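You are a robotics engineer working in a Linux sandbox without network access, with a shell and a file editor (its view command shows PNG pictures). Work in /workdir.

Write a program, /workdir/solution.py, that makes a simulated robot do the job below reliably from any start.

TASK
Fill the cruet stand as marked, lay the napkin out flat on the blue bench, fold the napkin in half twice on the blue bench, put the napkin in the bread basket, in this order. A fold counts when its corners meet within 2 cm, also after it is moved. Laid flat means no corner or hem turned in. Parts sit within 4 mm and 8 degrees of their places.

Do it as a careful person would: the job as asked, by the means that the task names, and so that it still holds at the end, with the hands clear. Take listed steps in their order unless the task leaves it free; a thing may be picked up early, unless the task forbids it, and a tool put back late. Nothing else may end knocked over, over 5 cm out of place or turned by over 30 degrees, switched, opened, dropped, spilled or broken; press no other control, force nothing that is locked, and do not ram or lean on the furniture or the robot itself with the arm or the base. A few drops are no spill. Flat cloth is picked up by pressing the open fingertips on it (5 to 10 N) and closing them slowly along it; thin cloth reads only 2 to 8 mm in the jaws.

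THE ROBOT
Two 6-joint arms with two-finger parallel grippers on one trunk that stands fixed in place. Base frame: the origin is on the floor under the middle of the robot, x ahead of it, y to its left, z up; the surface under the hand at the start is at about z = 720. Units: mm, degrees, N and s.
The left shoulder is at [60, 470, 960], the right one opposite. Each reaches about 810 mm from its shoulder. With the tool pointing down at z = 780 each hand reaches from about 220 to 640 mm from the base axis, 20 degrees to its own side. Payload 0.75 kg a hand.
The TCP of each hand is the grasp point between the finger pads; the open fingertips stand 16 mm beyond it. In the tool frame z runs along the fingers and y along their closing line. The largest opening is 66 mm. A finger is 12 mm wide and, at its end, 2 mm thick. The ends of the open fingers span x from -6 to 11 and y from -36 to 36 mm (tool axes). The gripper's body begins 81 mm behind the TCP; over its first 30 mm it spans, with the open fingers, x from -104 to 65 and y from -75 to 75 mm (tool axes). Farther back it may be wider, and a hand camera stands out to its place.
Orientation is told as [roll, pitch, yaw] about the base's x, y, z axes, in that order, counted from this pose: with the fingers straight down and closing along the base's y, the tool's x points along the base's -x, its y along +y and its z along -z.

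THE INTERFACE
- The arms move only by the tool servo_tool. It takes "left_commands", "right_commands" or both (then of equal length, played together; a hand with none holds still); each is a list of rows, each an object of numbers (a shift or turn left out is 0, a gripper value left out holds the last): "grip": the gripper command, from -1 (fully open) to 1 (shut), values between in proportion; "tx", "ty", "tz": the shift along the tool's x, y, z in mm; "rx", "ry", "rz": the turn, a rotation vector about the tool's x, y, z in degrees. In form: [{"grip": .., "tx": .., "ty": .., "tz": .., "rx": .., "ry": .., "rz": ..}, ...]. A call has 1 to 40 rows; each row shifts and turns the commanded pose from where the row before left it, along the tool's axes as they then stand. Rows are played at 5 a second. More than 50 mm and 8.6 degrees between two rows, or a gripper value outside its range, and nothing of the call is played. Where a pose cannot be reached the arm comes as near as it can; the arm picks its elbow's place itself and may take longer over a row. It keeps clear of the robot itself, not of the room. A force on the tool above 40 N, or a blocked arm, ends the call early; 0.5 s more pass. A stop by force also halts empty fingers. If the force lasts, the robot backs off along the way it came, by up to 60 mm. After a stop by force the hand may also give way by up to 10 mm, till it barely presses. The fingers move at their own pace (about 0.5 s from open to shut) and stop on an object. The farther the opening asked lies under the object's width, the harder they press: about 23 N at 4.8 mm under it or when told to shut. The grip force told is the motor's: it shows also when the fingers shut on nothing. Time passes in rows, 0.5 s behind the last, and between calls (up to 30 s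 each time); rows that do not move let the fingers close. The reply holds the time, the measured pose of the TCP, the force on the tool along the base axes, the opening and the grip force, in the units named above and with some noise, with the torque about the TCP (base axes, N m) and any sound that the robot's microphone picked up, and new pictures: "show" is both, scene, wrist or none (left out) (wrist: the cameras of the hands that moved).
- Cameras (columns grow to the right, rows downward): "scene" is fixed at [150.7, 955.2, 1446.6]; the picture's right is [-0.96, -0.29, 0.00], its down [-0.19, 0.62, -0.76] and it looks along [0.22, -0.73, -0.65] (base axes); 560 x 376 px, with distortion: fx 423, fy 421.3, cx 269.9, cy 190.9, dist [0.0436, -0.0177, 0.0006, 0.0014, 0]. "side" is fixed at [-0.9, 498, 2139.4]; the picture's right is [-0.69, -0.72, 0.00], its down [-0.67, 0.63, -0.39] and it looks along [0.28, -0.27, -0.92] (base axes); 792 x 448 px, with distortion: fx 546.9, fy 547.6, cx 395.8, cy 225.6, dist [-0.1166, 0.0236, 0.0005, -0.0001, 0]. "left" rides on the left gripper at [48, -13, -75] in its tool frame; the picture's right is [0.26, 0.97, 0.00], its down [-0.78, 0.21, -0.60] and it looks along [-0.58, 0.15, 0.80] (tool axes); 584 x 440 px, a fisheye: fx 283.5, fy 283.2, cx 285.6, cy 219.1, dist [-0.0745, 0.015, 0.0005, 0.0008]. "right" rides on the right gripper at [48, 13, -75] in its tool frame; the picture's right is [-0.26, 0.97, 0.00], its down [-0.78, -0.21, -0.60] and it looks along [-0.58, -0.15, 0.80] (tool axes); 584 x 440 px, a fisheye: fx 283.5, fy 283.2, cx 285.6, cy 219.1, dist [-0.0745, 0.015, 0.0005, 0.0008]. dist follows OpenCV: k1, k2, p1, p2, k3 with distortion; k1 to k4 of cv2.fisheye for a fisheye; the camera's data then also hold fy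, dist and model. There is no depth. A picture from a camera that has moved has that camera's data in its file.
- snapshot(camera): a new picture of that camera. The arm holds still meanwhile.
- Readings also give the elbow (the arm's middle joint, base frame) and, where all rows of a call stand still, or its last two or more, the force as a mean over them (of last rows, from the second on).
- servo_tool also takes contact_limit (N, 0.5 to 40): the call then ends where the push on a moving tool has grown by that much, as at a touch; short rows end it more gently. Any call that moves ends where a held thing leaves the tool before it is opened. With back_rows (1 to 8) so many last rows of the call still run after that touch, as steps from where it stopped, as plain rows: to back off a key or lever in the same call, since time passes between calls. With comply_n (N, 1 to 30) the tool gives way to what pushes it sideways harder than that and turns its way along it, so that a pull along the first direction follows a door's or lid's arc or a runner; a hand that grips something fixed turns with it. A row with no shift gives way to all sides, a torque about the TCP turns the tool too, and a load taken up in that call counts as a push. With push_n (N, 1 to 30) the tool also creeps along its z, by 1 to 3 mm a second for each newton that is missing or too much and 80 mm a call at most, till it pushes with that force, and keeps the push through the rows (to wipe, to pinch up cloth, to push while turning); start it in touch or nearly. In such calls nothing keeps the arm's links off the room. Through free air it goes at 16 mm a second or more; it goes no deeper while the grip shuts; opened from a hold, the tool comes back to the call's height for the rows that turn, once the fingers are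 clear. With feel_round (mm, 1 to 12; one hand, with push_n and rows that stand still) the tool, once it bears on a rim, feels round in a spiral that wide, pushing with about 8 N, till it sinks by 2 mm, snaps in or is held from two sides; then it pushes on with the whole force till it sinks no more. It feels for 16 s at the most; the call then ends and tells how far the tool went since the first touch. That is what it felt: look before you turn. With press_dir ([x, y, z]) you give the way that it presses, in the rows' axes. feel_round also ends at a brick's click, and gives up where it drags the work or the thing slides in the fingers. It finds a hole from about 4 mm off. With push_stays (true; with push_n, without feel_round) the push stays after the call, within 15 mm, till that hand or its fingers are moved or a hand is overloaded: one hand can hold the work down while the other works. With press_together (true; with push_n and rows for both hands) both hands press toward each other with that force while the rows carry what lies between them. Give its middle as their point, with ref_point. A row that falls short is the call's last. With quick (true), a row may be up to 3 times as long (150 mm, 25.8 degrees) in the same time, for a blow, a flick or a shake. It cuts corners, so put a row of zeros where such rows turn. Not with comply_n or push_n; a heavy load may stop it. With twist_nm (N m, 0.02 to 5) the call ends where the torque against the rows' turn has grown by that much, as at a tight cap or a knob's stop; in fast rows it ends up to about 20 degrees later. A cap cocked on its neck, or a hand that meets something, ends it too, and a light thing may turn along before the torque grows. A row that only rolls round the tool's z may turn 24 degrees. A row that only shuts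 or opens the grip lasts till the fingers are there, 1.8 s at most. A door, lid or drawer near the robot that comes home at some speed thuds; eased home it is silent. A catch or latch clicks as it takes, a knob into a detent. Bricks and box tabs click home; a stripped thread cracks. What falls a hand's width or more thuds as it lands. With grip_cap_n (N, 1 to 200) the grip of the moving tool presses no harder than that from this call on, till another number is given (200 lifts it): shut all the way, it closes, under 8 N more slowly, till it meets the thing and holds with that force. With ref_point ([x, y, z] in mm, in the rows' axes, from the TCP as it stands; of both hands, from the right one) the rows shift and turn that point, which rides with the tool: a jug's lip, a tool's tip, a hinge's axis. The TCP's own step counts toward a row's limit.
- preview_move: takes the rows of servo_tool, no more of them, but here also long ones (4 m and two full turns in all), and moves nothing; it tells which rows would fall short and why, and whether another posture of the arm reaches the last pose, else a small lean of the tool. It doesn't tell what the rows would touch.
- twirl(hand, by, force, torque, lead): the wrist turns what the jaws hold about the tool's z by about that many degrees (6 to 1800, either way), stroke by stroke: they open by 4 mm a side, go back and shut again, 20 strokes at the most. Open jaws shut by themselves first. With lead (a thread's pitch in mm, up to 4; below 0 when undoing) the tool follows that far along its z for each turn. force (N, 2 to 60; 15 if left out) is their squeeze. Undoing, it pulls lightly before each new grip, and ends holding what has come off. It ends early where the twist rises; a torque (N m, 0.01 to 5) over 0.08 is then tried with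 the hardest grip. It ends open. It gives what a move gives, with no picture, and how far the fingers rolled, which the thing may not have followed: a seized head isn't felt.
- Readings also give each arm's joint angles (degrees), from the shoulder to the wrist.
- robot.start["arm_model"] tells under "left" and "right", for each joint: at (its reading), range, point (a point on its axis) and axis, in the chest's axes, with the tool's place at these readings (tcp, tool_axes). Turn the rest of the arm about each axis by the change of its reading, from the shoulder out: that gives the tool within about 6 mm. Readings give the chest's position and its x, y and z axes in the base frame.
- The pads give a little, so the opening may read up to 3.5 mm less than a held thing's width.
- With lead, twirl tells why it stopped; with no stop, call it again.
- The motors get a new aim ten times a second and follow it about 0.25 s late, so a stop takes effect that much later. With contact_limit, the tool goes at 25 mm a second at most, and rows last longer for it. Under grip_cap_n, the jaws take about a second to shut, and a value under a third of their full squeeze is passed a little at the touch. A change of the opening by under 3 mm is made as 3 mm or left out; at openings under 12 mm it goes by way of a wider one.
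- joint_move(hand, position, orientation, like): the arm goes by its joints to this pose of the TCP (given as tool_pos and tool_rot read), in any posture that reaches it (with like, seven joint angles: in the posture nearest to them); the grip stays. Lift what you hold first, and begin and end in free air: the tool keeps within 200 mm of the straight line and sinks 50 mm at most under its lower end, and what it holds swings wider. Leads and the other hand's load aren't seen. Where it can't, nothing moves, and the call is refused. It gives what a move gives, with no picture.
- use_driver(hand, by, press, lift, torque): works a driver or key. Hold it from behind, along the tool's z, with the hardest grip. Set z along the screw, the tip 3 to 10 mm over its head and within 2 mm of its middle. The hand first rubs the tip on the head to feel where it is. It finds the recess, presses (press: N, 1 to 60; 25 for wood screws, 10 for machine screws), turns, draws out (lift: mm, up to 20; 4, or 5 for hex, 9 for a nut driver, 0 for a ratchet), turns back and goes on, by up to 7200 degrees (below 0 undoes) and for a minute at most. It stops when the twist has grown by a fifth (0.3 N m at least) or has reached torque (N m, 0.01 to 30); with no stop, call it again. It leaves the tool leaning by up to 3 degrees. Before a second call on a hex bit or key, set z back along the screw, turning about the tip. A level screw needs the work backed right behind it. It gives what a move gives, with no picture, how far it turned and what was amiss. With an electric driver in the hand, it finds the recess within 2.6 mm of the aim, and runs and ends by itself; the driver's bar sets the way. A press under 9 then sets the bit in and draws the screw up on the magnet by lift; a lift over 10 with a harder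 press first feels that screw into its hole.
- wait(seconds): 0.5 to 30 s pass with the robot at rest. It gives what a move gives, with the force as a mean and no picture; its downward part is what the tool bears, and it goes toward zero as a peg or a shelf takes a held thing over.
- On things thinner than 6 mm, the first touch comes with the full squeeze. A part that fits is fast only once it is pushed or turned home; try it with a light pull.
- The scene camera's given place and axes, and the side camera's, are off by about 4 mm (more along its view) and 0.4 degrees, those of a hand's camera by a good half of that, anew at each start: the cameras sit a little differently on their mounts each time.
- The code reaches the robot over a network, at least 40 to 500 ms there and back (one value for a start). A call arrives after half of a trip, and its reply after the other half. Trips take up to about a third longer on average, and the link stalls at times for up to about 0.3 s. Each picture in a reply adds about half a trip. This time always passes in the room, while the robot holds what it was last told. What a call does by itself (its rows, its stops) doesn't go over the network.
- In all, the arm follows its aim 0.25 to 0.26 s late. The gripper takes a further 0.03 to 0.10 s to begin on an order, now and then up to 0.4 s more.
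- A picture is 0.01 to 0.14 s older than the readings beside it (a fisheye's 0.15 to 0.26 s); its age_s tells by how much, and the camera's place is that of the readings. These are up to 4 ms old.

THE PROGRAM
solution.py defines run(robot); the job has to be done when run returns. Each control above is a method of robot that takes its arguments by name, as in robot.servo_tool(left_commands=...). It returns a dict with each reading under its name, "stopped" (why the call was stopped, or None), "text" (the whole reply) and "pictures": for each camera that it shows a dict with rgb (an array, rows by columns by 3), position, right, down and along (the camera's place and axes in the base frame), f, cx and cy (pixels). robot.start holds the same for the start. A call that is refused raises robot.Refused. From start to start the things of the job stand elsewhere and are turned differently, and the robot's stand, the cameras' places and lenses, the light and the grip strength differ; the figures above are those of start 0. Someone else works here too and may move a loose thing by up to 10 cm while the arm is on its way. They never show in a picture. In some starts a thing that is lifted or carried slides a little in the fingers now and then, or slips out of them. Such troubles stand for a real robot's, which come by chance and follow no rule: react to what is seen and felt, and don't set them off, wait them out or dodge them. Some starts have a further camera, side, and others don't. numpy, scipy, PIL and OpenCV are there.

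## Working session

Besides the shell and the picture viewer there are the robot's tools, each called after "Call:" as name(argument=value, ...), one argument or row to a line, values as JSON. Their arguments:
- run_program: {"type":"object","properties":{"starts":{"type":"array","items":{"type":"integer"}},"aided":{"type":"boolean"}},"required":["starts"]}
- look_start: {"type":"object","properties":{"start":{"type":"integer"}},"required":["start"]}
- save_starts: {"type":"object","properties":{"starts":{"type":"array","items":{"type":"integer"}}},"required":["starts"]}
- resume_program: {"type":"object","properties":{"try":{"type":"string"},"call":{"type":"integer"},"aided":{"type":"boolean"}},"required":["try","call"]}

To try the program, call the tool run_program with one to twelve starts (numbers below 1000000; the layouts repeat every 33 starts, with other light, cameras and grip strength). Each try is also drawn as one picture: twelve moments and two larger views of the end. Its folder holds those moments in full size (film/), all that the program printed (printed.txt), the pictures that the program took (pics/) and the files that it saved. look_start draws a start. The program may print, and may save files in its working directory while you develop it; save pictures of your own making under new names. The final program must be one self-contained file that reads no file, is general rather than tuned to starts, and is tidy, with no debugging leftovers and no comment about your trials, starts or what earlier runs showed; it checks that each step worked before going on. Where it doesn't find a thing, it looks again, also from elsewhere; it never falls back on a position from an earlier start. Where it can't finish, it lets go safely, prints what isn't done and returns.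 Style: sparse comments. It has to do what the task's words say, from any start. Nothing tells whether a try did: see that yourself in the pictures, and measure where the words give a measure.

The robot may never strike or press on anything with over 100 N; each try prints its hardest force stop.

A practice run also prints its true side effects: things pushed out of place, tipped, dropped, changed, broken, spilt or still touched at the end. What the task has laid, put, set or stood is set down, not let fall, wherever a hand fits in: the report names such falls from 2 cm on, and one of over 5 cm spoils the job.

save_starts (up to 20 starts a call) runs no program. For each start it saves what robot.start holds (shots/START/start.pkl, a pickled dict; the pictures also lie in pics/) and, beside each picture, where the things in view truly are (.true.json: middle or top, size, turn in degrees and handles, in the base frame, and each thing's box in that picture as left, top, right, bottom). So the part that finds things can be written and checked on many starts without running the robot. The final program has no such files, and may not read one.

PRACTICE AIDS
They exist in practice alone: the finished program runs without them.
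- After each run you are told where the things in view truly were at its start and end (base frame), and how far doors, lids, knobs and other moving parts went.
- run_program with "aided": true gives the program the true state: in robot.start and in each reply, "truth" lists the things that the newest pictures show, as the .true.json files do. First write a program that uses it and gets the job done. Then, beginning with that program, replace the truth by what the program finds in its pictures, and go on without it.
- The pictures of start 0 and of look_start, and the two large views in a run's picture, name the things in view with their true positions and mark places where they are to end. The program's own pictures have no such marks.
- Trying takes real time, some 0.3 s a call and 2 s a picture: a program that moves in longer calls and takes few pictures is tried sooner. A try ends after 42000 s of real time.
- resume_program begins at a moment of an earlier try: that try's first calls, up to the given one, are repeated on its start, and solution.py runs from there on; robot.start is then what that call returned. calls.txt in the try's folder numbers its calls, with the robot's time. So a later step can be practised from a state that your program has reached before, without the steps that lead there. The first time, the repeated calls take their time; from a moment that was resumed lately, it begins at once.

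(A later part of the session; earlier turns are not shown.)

```bash
cd /workdir; cat dev/parts/60_napkin.py; sed -n 286,326p dev/parts/70_cloth.py; cat dev/x_a3.py; cat dev/devkit.py
```

```text
# ---------------------------------------------------------------- seeing the napkin

SIDE = 330.0
BLUNT = 29.0  # a tip that is wider than this is turned in
CHECK = 29.3  # the period of the checks; the napkin's midlines are borders between stripes


def hues(rgb):
    """Redness against green, and warmth against blue."""
    r, g, b = np.moveaxis(rgb, -1, 0) + 4
    return (r - g) / (r + g), (r - b) / (r + b), (g - b) / (g + b)


def spread_out(values, known, sigma):
    """Fills a raster from its known cells."""
    known = known.astype(np.float32)
    blur = lambda image: cv2.GaussianBlur(image, (0, 0), sigma)
    return (blur(values * known) + 1e-3 * np.median(values[known > 0])) / (blur(known) + 1e-3)


def cloth_in(view, grid, room, z):
    """For each cell: whether this picture shows cloth there, and whether it shows the cell at all."""
    points = at_height(grid.points, z)
    pixels = view.project(points)
    rgb = sample(smooth(view, 0.5), pixels)
    hidden = room.hidden(view, 4)
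    paint_hull(hidden, view, on_stand(room.stand, box_surface((-85, 85), (-70, 70), (-26, 0), 200)))
    shown = (sample(hidden, pixels, 1) == 0) & (room.before_ledge(points) > 6) & (points[..., 0] > room.front + 3)
    red, warm, yellow = hues(rgb)
    checks = shown & (red > 0.24) & (yellow < 0.4 * red) & (rgb[..., 0] > 45)
    checks = cv2.morphologyEx(checks.astype(np.uint8), cv2.MORPH_OPEN, disc(2 / grid.step))
    if checks.sum() * grid.step ** 2 < 200:
        return np.zeros(grid.shape, bool), shown, red
    distance = ndimage.distance_transform_edt(checks == 0) * grid.step
    near = shown & (distance < 18) & (warm > -0.08)
    whites = near & (red < np.percentile(red[near], 25))
    white, tint = np.median(warm[whites]), np.median(yellow[whites])
    bench = spread_out(warm, shown & (distance > 30) & (warm < white - 0.03), 12 / grid.step)
    cloth = shown & (distance < 45) & (warm > (white + bench) / 2) & (yellow < tint + 0.06 + 0.3 * np.maximum(red, 0))
    return cloth, shown, red


class Corner:
    """A tip of the outline; trueness tells how well it and its checks match a flat corner of the napkin."""

    def __init__(self, napkin, index):
        outline = napkin.outline
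        self.tip = outline[index]
        near = napkin.inner[norm(napkin.inner - self.tip) < 55]
        self.inward = heading(near.mean(0) - self.tip)
        self.opening = len(near) * 9 / (np.pi * 55 ** 2) * 360
        fits = [self.match(napkin, self.inward + turned) for turned in range(-16, 17, 4)]
        self.trueness, point, inward = max(fits, key=lambda fit: fit[0])
        if self.trueness > 0.55:
            self.tip, self.inward = point, inward

    def match(self, napkin, inward):
        axes = np.array([toward(inward - 45), toward(inward + 45)])
        steps = np.arange(-27, 80, 2.0)
        points = self.tip + np.stack(np.meshgrid(steps, steps, indexing="ij"), -1) @ axes
        cloth, red = (napkin.grid.read(image, points) for image in (napkin.mask.astype(np.float32), napkin.red))
        u, v = np.meshgrid(*[np.arange(-15, 64, 2.0)] * 2, indexing="ij")
        inside = ((u > 0) & (v > 0)).astype(np.float32)
        total = lambda image, weight: cv2.matchTemplate(image, weight.astype(np.float32), cv2.TM_CCORR)
        wrong = (inside.sum() - total(cloth, inside) + total(cloth, 1 - inside)) / inside.sum()
        spread = np.sqrt(np.maximum(total(red ** 2, inside) - total(red, inside) ** 2 / inside.sum(), 1e-3))
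        checks = sum(np.abs(total(red, unit((inside * np.sin(2 * np.pi * (w - SIDE / 2) / CHECK)).ravel()).reshape(u.shape)))
                     for w in (u, v)) / spread / np.sqrt(2)
        score = checks - 2 * wrong
        cell = np.array(np.unravel_index(np.argmax(score), score.shape))
        return score.max(), self.tip + (2 * cell - 12) @ axes, inward


class Napkin:
    """The napkin's outline on the bench, from pictures taken at different places."""

    def __init__(self, views, room, z=BENCH_Z + 3):
        self.grid = grid = Grid((150, -560), (780, 480), 1.0)
        self.views = views  # dev
        masks, shown, reds = map(np.array, zip(*(cloth_in(view, grid, room, z) for view in views)))
        self.sights = list(zip(reds, shown))
        mask = (masks.any(0) & (masks | ~shown).all(0)).astype(np.uint8)
        mask = cv2.morphologyEx(cv2.morphologyEx(mask, cv2.MORPH_CLOSE, disc(2)), cv2.MORPH_OPEN, disc(2))
        contours = cv2.findContours(mask, cv2.RETR_EXTERNAL, cv2.CHAIN_APPROX_NONE)[0]
        self.area = max(map(cv2.contourArea, contours), default=0)
        if self.area:
            contour = max(contours, key=cv2.contourArea)
            self.mask = cv2.drawContours(np.zeros_like(mask), [contour], 0, 1, -1)
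            self.outline = grid.point(contour[:, 0, ::-1])
            self.inner = grid.points[::3, ::3][self.mask[::3, ::3] > 0]
            self.middle = self.inner.mean(0)
            nearness = shown / np.array([norm(at_height(grid.points, z) - view.position) ** 6 for view in views])
            self.red = ((reds * nearness).sum(0) / (nearness.sum(0) + 1e-30)).astype(np.float32)

    def corners(self):
        kernel = disc(28).astype(np.float32)
        filled = self.grid.read(cv2.filter2D(self.mask.astype(np.float32), -1, kernel / kernel.sum()), self.outline)
        tips = (filled < 0.42) & (filled <= ndimage.minimum_filter1d(filled, 61, mode="wrap"))
        return [Corner(self, index) for index in np.flatnonzero(tips & ~np.roll(tips, 1))]

    def frame(self):
        """The corners of the four straight lines that bound the outline best, counterclockwise."""
        box = cv2.boxPoints(cv2.minAreaRect(self.outline.astype(np.float32))).astype(float)
        box = box[np.argsort([heading(point - self.middle) for point in box])]
        for _ in range(3):
            lines = []
            for a, b in zip(box, np.roll(box, -1, 0)):
                along, across = (self.outline - a) @ unit(b - a), (self.outline - a) @ toward(heading(b - a) + 90)
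                near = (np.abs(along - norm(b - a) / 2) < norm(b - a) / 2 - 15) & (np.abs(across) < 30)
                if near.sum() < 20:
                    return box
                *way, x, y = cv2.fitLine(self.outline[near].astype(np.float32), cv2.DIST_L2, 0, 0.01, 0.01).ravel()
                lines.append([way[1], -way[0], way[0] * y - way[1] * x])
            meets = np.cross(np.roll(lines, 1, 0), lines)
            box = meets[:, :2] / meets[:, 2:]
        return box

    @property
    def upright(self):
        """The frame's corners: far left, near left, near right, far right."""
        return np.roll(self.frame, -np.argmax(self.frame @ [1, 1]), 0)

    @property
    def sides(self):
        return norm(np.roll(self.frame, -1, 0) - self.frame)

    def stripe_way(self, about):
        """The direction of the stripes that run near a given one."""
        core = cv2.erode(self.mask, disc(10))[::3, ::3] > 0
        angles = heading(about) + np.arange(-7, 7.1, 0.2)
        strength = np.zeros(len(angles))
        for red, shown in self.sights:
            used = core & shown[::3, ::3]
            points, values = self.grid.points[::3, ::3][used], red[::3, ::3][used]
            bands = (points @ toward(heading(about) + 90) // (2 * CHECK)).astype(int)
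            waves = np.exp(2j * np.pi / CHECK * points @ toward(angles + 90))
            for band in np.unique(bands):
                strength += np.abs((values[bands == band] - values.mean()) @ waves[bands == band])
        return toward(angles[np.argmax(strength)])

    def shear(self):
        """By how many degrees the weave is out of square; positive where the frame's first corner is acute."""
        a, b, c, d = self.frame
        return np.degrees(np.arcsin(self.stripe_way(b - a + c - d) @ self.stripe_way(d - a + c - b)))

    def tips(self):
        """For each corner of the frame: the outline's farthest point, the way into the cloth, and how blunt it is."""
        tips = []
        for corner, before, after in zip(self.frame, np.roll(self.frame, 1, 0), np.roll(self.frame, -1, 0)):
            inward = unit(unit(before - corner) + unit(after - corner))
            depth = self.outline @ inward
            front = self.outline[depth < depth.min() + 5]
            across = front @ toward(heading(inward) + 90)
            middle = (front[np.argmin(across)] + front[np.argmax(across)]) / 2
            tips.append((middle + (depth.min() - middle @ inward) * inward, inward, np.ptp(across)))
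        return tips

    @property
    def tip_gaps(self):
        return norm(self.outline[:, None] - self.frame).min(0)

    @property
    def dents(self):
        """How far the outline strays inside and outside its frame."""
        depths = [cv2.pointPolygonTest(self.frame.astype(np.float32), tuple(map(float, point)), True) for point in self.outline[::3]]
        return max(depths), -min(depths)

    def tucks(self, least, most):
        """The tips of a nearly open napkin that are so blunt."""
        return [tip for tip in self.tips if least <= tip[2] < most] if self.area > 0.65 * SIDE ** 2 else []

    def is_open(self):
        """Whether all four tips show, though there may be rucks."""
        return (self.area > 0.88 * SIDE ** 2 and self.sides.min() > SIDE - 45 and not self.tucks(BLUNT, 999)
                and max(self.dents) < 20)

    def is_flat(self):
        return (self.is_open() and self.area > 0.975 * SIDE ** 2 and self.sides.min() > SIDE - 15
                and self.tip_gaps.max() < 15 and max(self.dents) < 14 and abs(self.shear) < 2)

    def end_widths(self):
        """How wide a strip that runs away from the robot is near its two ends."""
        _, _, near, far = self.upright
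        along, across = (self.inner - near) @ unit(far - near), (self.outline - near) @ toward(heading(far - near) + 90)
        places = (self.outline - near) @ unit(far - near)
        return np.array([np.ptp(across[np.abs(places - end) < 40]) for end in (along.min(), along.max())])

    def is_strip(self):
        """Whether it lies folded once, lengthwise away from the robot, with no layer standing out."""
        left, _, right, _ = norm(np.roll(self.upright, -1, 0) - self.upright)
        return (self.area > 0.46 * SIDE ** 2 and min(left, right) > SIDE - 14 and right - left < 13
                and self.end_widths().max() < 175 and self.tip_gaps.max() < 14 and max(self.dents) < 12)

    def is_square(self):
        return (self.area > 0.225 * SIDE ** 2 and self.sides.max() < 181 and self.tip_gaps.max() < 18
                and max(self.dents) < 14)

    def stripes(self, point, way):
        """The stripes that cross a line through a point, as a wave's amplitude and phase there."""
        along, across = np.arange(-58, 58.1, 2.0), np.arange(-12, 18, 2.0)
        inward = toward(heading(way) + 90)
        inward *= np.sign(inward @ (self.middle - point))
        profile = self.grid.read(self.red, point + along[:, None, None] * way + across[:, None] * inward).mean(1)
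        return np.sum((profile - profile.mean()) * np.hanning(len(along)) * np.exp(2j * np.pi * along / CHECK))

    def midline(self, inset, most):
        """Points on the line that halves the napkin, inside its left and its right edge, told by the checks."""
        first = np.argmax(self.frame[:, 1] + np.roll(self.frame[:, 1], -1))
        a, b, c, d = np.roll(self.frame, -first, 0)
        ends, ways = np.array([a + b, c + d]) / 2, unit(np.array([b - a, c - d]))
        points = ends + inset * unit(ends[::-1] - ends)
        waves = np.array([self.stripes(point, way) for point, way in zip(points, ways)])
        shifts = np.angle(waves * -1j * np.sign(waves.sum().imag)) / (2 * np.pi) * CHECK
        print("midline", shifts, np.abs(waves))
        return points + np.clip(shifts, -most, most)[:, None] * ways

    def trail(self, holds, route):
        """Lifts the napkin by one tip till it hangs, and draws it out across the bench."""
        self.survey.park(self.rig.other(holds[0].arm))
        self.take(holds)
        self.carry(holds, route[:1], 90)
        self.carry(holds, route[1:4])
        self.debug("start")
        self.carry(holds, route[4:], 130)
        self.land(holds, route[-1])

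    def open_out(self, napkin, last, flip=False, twist=0, daring=0):
        """Lays the napkin out anew, by corners far from the last points.

        With flip its other face comes up; with a twist it is laid on its edge, so that a fold falls open.
        """
        def worth(corner):
            trailing = min([norm(corner.tip - point) for point in last], default=0) > 200
            usual = np.clip(corner.trueness, 0, 0.8) + 0.3 * (corner.opening < 105) + 0.3 * trailing
            return (1 - corner.opening / 100 if twist else usual) + daring * self.chance.random()

        worths = {corner: worth(corner) for corner in napkin.corners}
        corners = sorted(worths, key=worths.get, reverse=True)
        pairs = [(a, b) for a, b in itertools.permutations(corners[:6], 2) if 150 < norm(a.tip - b.tip) < 350]
        pairs.sort(key=lambda pair: -sum(map(worths.get, pair)) - norm(pair[0].tip - pair[1].tip) / 600
                   + abs(wrap(heading(pair[0].tip - pair[1].tip) - 90)) / 600)
        for pair in pairs if not twist and (last or napkin.area > 0.4 * SIDE ** 2) else ():
            plan = self.plan_spread(pair, napkin.middle, flip)
            if plan:
                print("spread", [(c.tip.round().tolist(), round(float(c.trueness), 2)) for c in pair], plan[2], "FLIP" * flip, self.width)  # dev
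                self.spread(*plan)
                return [tip_of(arm.goal)[:2] for arm in self.rig.arms]
        for corner, turned in itertools.product(corners, (twist, -twist) if twist else (0,)):
            plan = self.plan_trail(corner, turned)
            if plan:
                print("trail", corner.tip.round(), round(corner.trueness, 2), plan[0][0].arm.name, turned, self.width)  # dev
                self.trail(*plan)
                return [tip_of(plan[0][0].arm.goal)[:2]]
        raise Unfinished("the napkin lies where it cannot be picked up")

    def unfold(self, napkin, tips):
from x_a2 import *
def hooks(D,tags=('arched','pinned','clamped','lifted','over')):
    def debug(tag,scoops=()):
        if tag in tags:
            V=[D.g.look(a) for a in D.g.arms]; ks=[copy.copy(s) for s in scoops]
            for k in ks: k.arm=copy.copy(k.arm)
            keepview('near%02d.pkl'%D.k,*V,tag=tag,oc=D.say('pic%d %s'%(D.k,tag)),scoops=ks); D.put(np.hstack([(255*(v.rgb/255.)**.7).astype(np.uint8) for v in V]),tag)
        else: D.say(tag)
    D.K.debug=debug
def second(robot,stow=False):
    D=Dev(robot); hooks(D); N=D.H.see('fold1'); ok=D.K.fold_over(N); N=D.H.see('fold2' if ok else 'fold1')
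    if ok and stow: print(D.J.stow(N)[1])
import pickle, numpy as np, cv2, copy
import sol
from sol import *
< truncated lines 278-286 >
...(g): return ' / '.join(l for l in g.reply['text'].split('\n') if not l.startswith(('left_','right_','time_s','chest')))[:260]
def watch(g,limit=8):
    play=g.play
    def p(paths,grips=None,pressing=False,**k):
        st=play(paths,grips,pressing,**k)
        for a,path in paths.items():
            e=a.pose()-path[-1]; LOG.append((a.name,len(path),st,pressing or bool(k),e))
            if st: print('STOP',a.name,g.reply['time_s'],st[:90],a.force,e[:3])
            if not st and not k and not pressing and (norm(e[:3])>limit or norm(e[3:])>5): print('OFF',a.name,g.reply['time_s'],path[-1],e,round(a.posture(path[-1])[1]),WHY(g))
        return st
    g.play=p
def strip(g):
    g.robot=None; g.__dict__.pop('play',None); g.__dict__.pop('look',None); g.reply=None
def keep(g,S,name='state.pkl',**more):
    """state for resume_program"""
    d=dict(g.__dict__); 
    for k in ('robot','play','look','reply'): d.pop(k,None)
    sg=S.calibration.sightings
    for s,_ in sg: s.view.rgb=s.view.rgb[:1,:1]
    save(name,dict(rig=d,cal=S.calibration,**more))
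def back(robot,path,cls=None):
    d=pickle.load(open(path if '/' in path[:1] else '/workdir/runs/%s/state.pkl'%path,'rb'))
    g=Rig.__new__(Rig); g.__dict__.update(d['rig']); g.robot=robot
    S=(cls or Survey)(g); S.calibration=d['cal']; g.wait(0.5); watch(g)
    for a in g.arms:
        if not hasattr(a,'command'): a.assume(a.__dict__.pop('drag'))
    return g,S,d
def tru(g):
    """all truth via a fixed camera"""
    out={}
    for c in g.fixed: out.update(T(g.robot.snapshot(camera=c)))
    return out
class Nap:
    def __init__(s,g,S,T0): s.g,s.S,s.T0=g,S,T0
    def __call__(s,tag=None):
        t=T(s.g.robot.snapshot(camera='side' if 'side' in s.g.fixed else 'scene')).get('napkin') or tru(s.g).get('napkin')
        if not t: print(tag,'not in view'); return None
        oc=inside(t['own_corners'],s.S.calibration.stand,s.T0); s.t=t
        if tag: print(tag,oc.round().astype(int).tolist(),t['lies_open'],t['top_z'],{k:v for k,v in t.items() if k not in('box','centre','corners','lies_open','name','own_corners','top_z')} or '')
        return oc
def setup(robot,path):
    g,S,d=back(robot,path); T0=d['T0']; C=S.calibration
    room=Room(C); b=inside(T0['bread basket']['centre'],C.stand,T0); room.basket=np.r_[b[:2],C.stand[2]-T0['cruet stand']['yaw']]; room.ledge=b[0]+85+262
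    return g,S,T0,room,Nap(g,S,T0)
def orth(v,grid,z=722):
    px=v.project(at_height(grid.points,z)); return sample(v.rgb,px), sample(blind(v),px,1)==0
def topview(views,oc=None,low=(190,-130),high=(700,330),step=1.0,z=722):
    """x up, y left; the mean of the views"""
    grid=Grid(low,high,step); acc=0; w=1e-6
    for v in views:
        im,ok=orth(v,grid,z); acc=acc+im*ok[...,None].astype(float); w=w+ok
    im=(acc/w[...,None]).astype(np.uint8)
    f=lambda p:tuple(int(round(k)) for k in (np.array(grid.shape)-1-grid.cell(np.array(p,float)))[::-1])
    im=np.ascontiguousarray(im[::-1,::-1])
    for x in range(200,701,100): cv2.putText(im,str(x),(0,f([x,0])[1]+4),0,.4,(255,255,0),1)
    for y in range(-300,401,100): cv2.putText(im,str(y),(f([0,y])[0]-10,10),0,.4,(255,255,0),1)
    for x in range(200,701,50):
        for y in range(-300,401,50): cv2.circle(im,f([x,y]),1,(255,255,0),-1)
    if oc is not None:
        for k,p in enumerate(oc): cv2.circle(im,f(p),3,(0,255,0),1); cv2.putText(im,str(k),f(p),0,.5,(0,255,0),1)
    return im
def draw(N,oc=None,low=(190,-150),high=(700,350),marks=(),view=None,plain=False):
    im=topview(N.views if view is None else [N.views[view]],oc,low,high)
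    f=lambda p:np.round(np.array([high[1]-1-p[1],high[0]-1-p[0]])).astype(np.int32)
    if plain: return im
    if N.area: cv2.polylines(im,[np.array([f(p) for p in N.outline])],True,(0,0,0),1)
    if N.area:
        for c in N.corners:
            cv2.line(im,tuple(map(int,f(c.tip))),tuple(map(int,f(c.tip+38*toward(c.inward)))),(255,0,255),2)
            cv2.putText(im,'%d/%d'%(100*c.trueness,c.opening),tuple(map(int,f(c.tip-22*toward(c.inward))+[-22,4])),0,.45,(255,255,255),1)
    for p in marks: cv2.drawMarker(im,tuple(map(int,f(p))),(255,0,255),cv2.MARKER_CROSS,12,2)
    return im
def offline(run):
    import glob
    d=pickle.load(open(glob.glob('/workdir/runs/%s*/state.pkl'%run)[0],'rb')); C=d['cal']; T0=d['T0']
    room=Room(C); b=inside(T0['bread basket']['centre'],C.stand,T0); room.basket=np.r_[b[:2],C.stand[2]-T0['cruet stand']['yaw']]; room.ledge=b[0]+85+262
    return room,pickle.load(open(glob.glob('/workdir/runs/%s*/log.pkl'%run)[0],'rb'))
def dry(run):
    import glob
    d=pickle.load(open(glob.glob('/workdir/runs/%s*/state.pkl'%run)[0],'rb')); g=Rig.__new__(Rig); g.__dict__.update(d['rig'])
    S=Survey(g); S.calibration=C=d['cal']; T0=d['T0']
    room=Room(C); b=inside(T0['bread basket']['centre'],C.stand,T0); room.basket=np.r_[b[:2],C.stand[2]-T0['cruet stand']['yaw']]; room.ledge=b[0]+85+262
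    return g,S,room
class Shots:
    """numbered pictures + a log of views with the true corners"""
    def __init__(s,g,H,room,nap): s.g,s.H,s.room,s.nap,s.k,s.log=g,H,room,nap,0,[]; H.debug=s.debug; s.pics=()
    def put(s,im): png('top%02d.png'%s.k,im); s.k+=1
    def debug(s,tag):
        s.nap(tag)
        if tag in s.pics: s.put(s.g.look('scene').rgb)
    def __call__(s,target=None,tag='free'):
        V=s.H.look(np.array([400,s.H.middle] if target is None else target,float)); oc=s.nap(tag); N=Napkin(V,s.room)
        m=s.H.middle; s.put(draw(N,oc,(180,m-230),(660,m+230),view=int(m<0 or 1))); s.log.append(dict(views=V,oc=oc)); save('log.pkl',s.log); return N,oc
def gaps(oc): return {(i,j):(oc[i]-oc[j]).round().astype(int).tolist() for i in range(4) for j in range(i) if norm(oc[i]-oc[j])<80}
def shear(oc):
    a=(oc[0]-oc[1]+oc[3]-oc[2])[:2]; b=(oc[2]-oc[1]+oc[3]-oc[0])[:2]; return round(90-np.degrees(np.arccos(unit(a)@unit(b))),1),round(norm(a)/2),round(norm(b)/2)

class Pics:
    def __init__(s,limit=60): s.k=0; s.limit=limit
    def put(s,im):
        if s.k<s.limit: png('top%02d.png'%s.k,im)
        s.k+=1
    def held(s,view,c,foot,axis):
        im=view.rgb.copy(); fr=Rotation.align_vectors([axis],[UP])[0].as_matrix()
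        for z in (0,c.wall/2):
            for p in view.project((c.radius*circle(36)+z*UP)@fr.T+foot): cv2.circle(im,tuple(np.clip(p,-999,999).round().astype(int).tolist()),1,(255,0,255),-1)
        s.put(im[:380,60:524])
def seated(g):
    Tr={**T(g.robot.snapshot(camera='left')),**tru(g)}; t=Tr.get('cruet stand'); out=[]
    if not t: return 'stand not in view'
    for c in CRUETS:
        if c.name not in Tr: out.append('?'); continue
        e=Tr[c.name]; d=np.array(e['centre'])-on_stand(np.r_[t['centre'][:2],t['yaw']],c.well)
        out.append('%s %.0f z%.0f t%d'%(c.name[:3],norm(d[:2]),e['foot_top_z'][0],e['tilt']))
    return ' | '.join(out)
import contextlib,io
@contextlib.contextmanager
def quiet(name='out.txt'):
    with open(name,'a',buffering=1) as f, contextlib.redirect_stdout(f): yield

class HeldLog:
    def __init__(s,g,S,F): s.g,s.S,s.F,s.log=g,S,F,[]
    def __call__(s,tag,view):
        Tr=T(s.g.robot.snapshot(camera='left')); c=s.F.held
        if 'cruet stand' in Tr: s.T0=Tr
        e=Tr.get(c.name); v=copy.copy(view); v.__dict__.pop('tones',None); v.arm=copy.copy(view.arm)
        p=inside(e['centre'],s.ref[0],s.ref[1]) if e else None
        if e: print('  TRUE',tag,c.name,view.tool[1].T@(p-view.tool[0]),e['tilt'],e['foot_top_z'])
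        s.log.append((tag,c.name,v,s.F.foot,e,p))

import glob,os
class Dev:
    """builds the job's objects, fresh or from the checkpoint that matches robot.start"""
    def __init__(s,robot,old=None):
        s.J=J=Job(robot); s.g=g=J.rig; watch(g); s.S=J.survey; s.room=s.S.room; s.M,s.F,s.H,s.K=J.mover,J.filler,J.hands,J.folder; s.K.debug=s.scooping; s.limit=99
        s.k=0; s.log=[]; s.label='start'; s.ref=None; s.F.debug=lambda *a:None; s.H.debug=s.debug; s.pics=(); s.aided='truth' in robot.start
        t=robot.start['time_s']
        if old:
            d=pickle.load(open('/workdir/runs/%s/state.pkl'%old,'rb')); s.restore(dict(arms=d['rig']['arms'],cal=d['cal'],room=d['room'],ref=(d['room'].stand,d['T0']),shifts=(np.zeros(2),np.zeros(2)),label='filled'))
        elif t>1:
            for f in sorted(glob.glob('/workdir/runs/*/ck_%.1f_*.pkl'%t)):
                d=pickle.load(open(f,'rb'))
                if np.abs(d['arms'][0].joints-g.left.joints).max()+np.abs(d['arms'][1].joints-g.right.joints).max()<0.5: s.restore(d); break
            else: raise SystemExit('no checkpoint')
    def restore(s,d):
        C=s.S.calibration; C.places=d['cal'].places; C.sightings=d['cal'].sightings
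        for a,b in zip(s.g.arms,d['arms']): a.__dict__.update(b.__dict__)
        for sg,_ in C.sightings: sg.view.arm=getattr(s.g,sg.view.arm.name)
        by={c.name:c for c in CRUETS}; r=d['room']
        s.room.ledge,s.room.basket,s.room.loose,s.room.seated=r.ledge,r.basket,{by[c.name]:f for c,f in r.loose.items()},[by[c.name] for c in r.seated]
        s.M.stand_shift,s.M.basket_shift=d['shifts']; s.ref=d['ref']; s.label=d['label']; s.g.wait(0.5)
    def ck(s,label):
        s.g.wait(0.5); s.label=label
        for sg,_ in s.S.calibration.sightings: sg.view.rgb=sg.view.rgb[:1,:1]; sg.view.__dict__.pop('tones',None)
        save('ck_%.1f_%s.pkl'%(s.g.reply['time_s'],label),dict(arms=s.g.arms,cal=s.S.calibration,room=s.room,ref=s.ref,shifts=(s.M.stand_shift,s.M.basket_shift),label=label))
    def mark(s):
        if s.aided: s.ref=(s.room.stand.copy(),tru(s.g))
    def true(s,reply=None):
        if not s.aided: return None
        t=T(reply or {}).get('napkin')
        for c in s.g.fixed+['left','right']:
            t=t or T(s.g.robot.snapshot(camera=c)).get('napkin')
        s.t=t
        return inside(t['own_corners'],*s.ref) if t else None
    def say(s,tag,reply=None):
        oc=s.true(reply)
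        if oc is not None: print('%4d'%s.g.reply['time_s'],tag,(oc-[0,0,720]).round().astype(int).tolist(),s.t['lies_open'],'top',int(s.t['top_z']-720),'shear %.1f %d %d'%shear(oc) if s.t['lies_open']>.8 else 'gaps %s'%[int(norm(oc[i]-oc[j])) for i in range(4) for j in range(i) if norm(oc[i]-oc[j])<100])
        return oc
    def put(s,im,tag=''):
        im=np.ascontiguousarray(im); cv2.putText(im,'%d %s'%(s.k,tag),(40,34),0,.8,(255,255,0),2); png('top%02d.png'%s.k,im); s.k+=1
    def debug(s,tag,N=None,marks=()):
        if N is not None:
            oc=s.say('pic%d %s'%(s.k,tag)); c=np.array([430,0]) if tag[0]=='l' else N.middle.round(); h=260 if tag[0]=='l' else 195 if tag=='fold1' else 130; s.put(cv2.resize(draw(N,oc,c-h,c+h,marks,view=-1,plain=tag[0]!='l'),(520,520)),tag)
            vs=[copy.copy(v) for v in N.views]
            for v in vs: v.__dict__.pop('tones',None); v.arm=copy.copy(v.arm)
            save('look%02d.pkl'%(s.k-1),dict(views=vs,oc=oc,room=s.room,t=getattr(s,'t',None))); s.ck('%s.%d'%(tag,s.k-1))
            print("   seen %.3f" % (N.area / SIDE ** 2), N.sides.round(), "%.1f" % N.shear if N.area > 0.85 * SIDE ** 2 else "", N.tip_gaps.round(), np.round(N.dents), [int(t[2]) for t in N.tips], N.end_widths().round() if tag=='fold1' else '')
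            s.limit-=1
            if s.limit<=0 and tag=='look': raise Unfinished('dev limit')
        elif tag in s.pics:
            s.say(tag); p=tip_of(s.g.right.pose()); p[2]=(p[2]+720)/2
            for c in s.cams:
                v=s.g.look(c); r=int(200*v.focal[0]/norm(p-v.position)); m=np.clip(v.project(p),r,np.array(v.rgb.shape[1::-1])-r).astype(int)
                s.put(cv2.resize(v.rgb[m[1]-r:m[1]+r,m[0]-r:m[0]+r],(520,520),interpolation=cv2.INTER_CUBIC),tag)
        elif tag in s.says: s.say(tag)
    says=(); zooms=False; cams=('scene',)
    def scooping(s,tag,scoops=()):
        for c in scoops if s.zooms else ():
            v=s.g.look(c.arm); w=copy.copy(v); w.arm=copy.copy(v.arm); k=copy.copy(c); k.arm=w.arm; save('scoop%02d.pkl'%s.k,(tag,w,k)); r=130 if tag=='tunnel' else 150; m=np.clip(v.project(c.point(45,0,5)),r,[584-r,440-r]).astype(int); v.rgb=(255*(v.rgb/255.)**0.6).astype(np.uint8)
            s.put(cv2.resize(np.rot90(v.rgb[m[1]-r:m[1]+r,m[0]-r:m[0]+r],2 if tag=='tunnel' else -c.arm.side),(520,520),interpolation=cv2.INTER_CUBIC),tag)
        s.debug(tag)
def previews(g):
    """tells when the robot's own preview objects to a two-hand call"""
    robot=g.robot
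    class R:
        def __getattr__(s,k): return getattr(robot,k)
        def servo_tool(s,**k):
            rows={n:v for n,v in k.items() if n.endswith('_commands')}
            if len(rows)==2:
                t=robot.preview_move(**rows)['text']
                if 'short' in t: print('PREVIEW',len(rows['left_commands']),t[:420].replace('\n',' '))
            t0=g.reply['time_s']; r=robot.servo_tool(**k); x=WHY_(r)
            if x: print('TEXT',r['time_s'],x)
            return r
    g.robot=R()
def WHY_(r): return ' / '.join(l for l in r['text'].split('\n') if not l.startswith(('left_','right_','time_s','chest','left joints allow','right joints allow','truth')))[:300]

def keepview(name,*views,**more):
    vs=[copy.copy(v) for v in views]
    for v in vs: v.__dict__.pop('tones',None); v.arm=copy.copy(v.arm)
    save(name,dict(views=vs,**more))
def whole(robot,limit=24,zooms=True,setup=None):
    import traceback
    D=Dev(robot); g,S,M,F,H,K,J=D.g,D.S,D.M,D.F,D.H,D.K,D.J; D.zooms=zooms; D.limit=limit
    if setup: setup(D)
    with quiet():
        try:
            if D.label=='start':
                V=S.begin(); D.mark(); keepview('empty.pkl',*V[-5:-4],room=D.room); D.ck('begun')
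                try: F.fill(V)
                finally:
                    if D.aided: print('SEATED',seated(g))
                D.ck('filled')
            if D.label=='begun': F.fill([]); print('SEATED',seated(g)); D.ck('filled')
            if D.label=='filled':
                keepview('full.pkl',S.find_stand(),room=D.room); J.clear_bench(); D.mark(); D.ck('room')
            if D.label.startswith('fold'):
                N=H.see(D.label[:5])
                if D.label.startswith('fold1') and K.fold_over(N): N=H.see('fold2')
                if N.is_square() and J.stow(N)[1]: print('DONE',g.reply['time_s']); return
            J.do_napkin(); print('DONE',g.reply['time_s'])
        except Exception: traceback.print_exc(file=sys.stdout)
        finally:
            if D.putback:
                try: J.finish(); print('FINISHED',g.reply['time_s'])
                except Exception: traceback.print_exc(file=sys.stdout)
Dev.putback=True
import sys
def loadv(f,ref,width=66):
    """a picture of the run's pics folder as a View; ref = any View of that arm"""
    import json
    p=json.load(open(f[:-4]+'.json')); p['rgb']=np.ascontiguousarray(cv2.imread(f)[...,::-1]); v=View(p); a=copy.copy(ref.arm)
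    p0,r0=ref.told_tool; R=v.told[1]@(r0.T@ref.told[1]).T; P=v.told[0]-R@r0.T@(ref.told[0]-p0)
    ang=tool_angles(R); e=a.errors; a.errors=e*0; q=a.posture(np.r_[P,ang])[0]; a.errors=e; a.joints=q; a.width=width
    return View(p,a)
```

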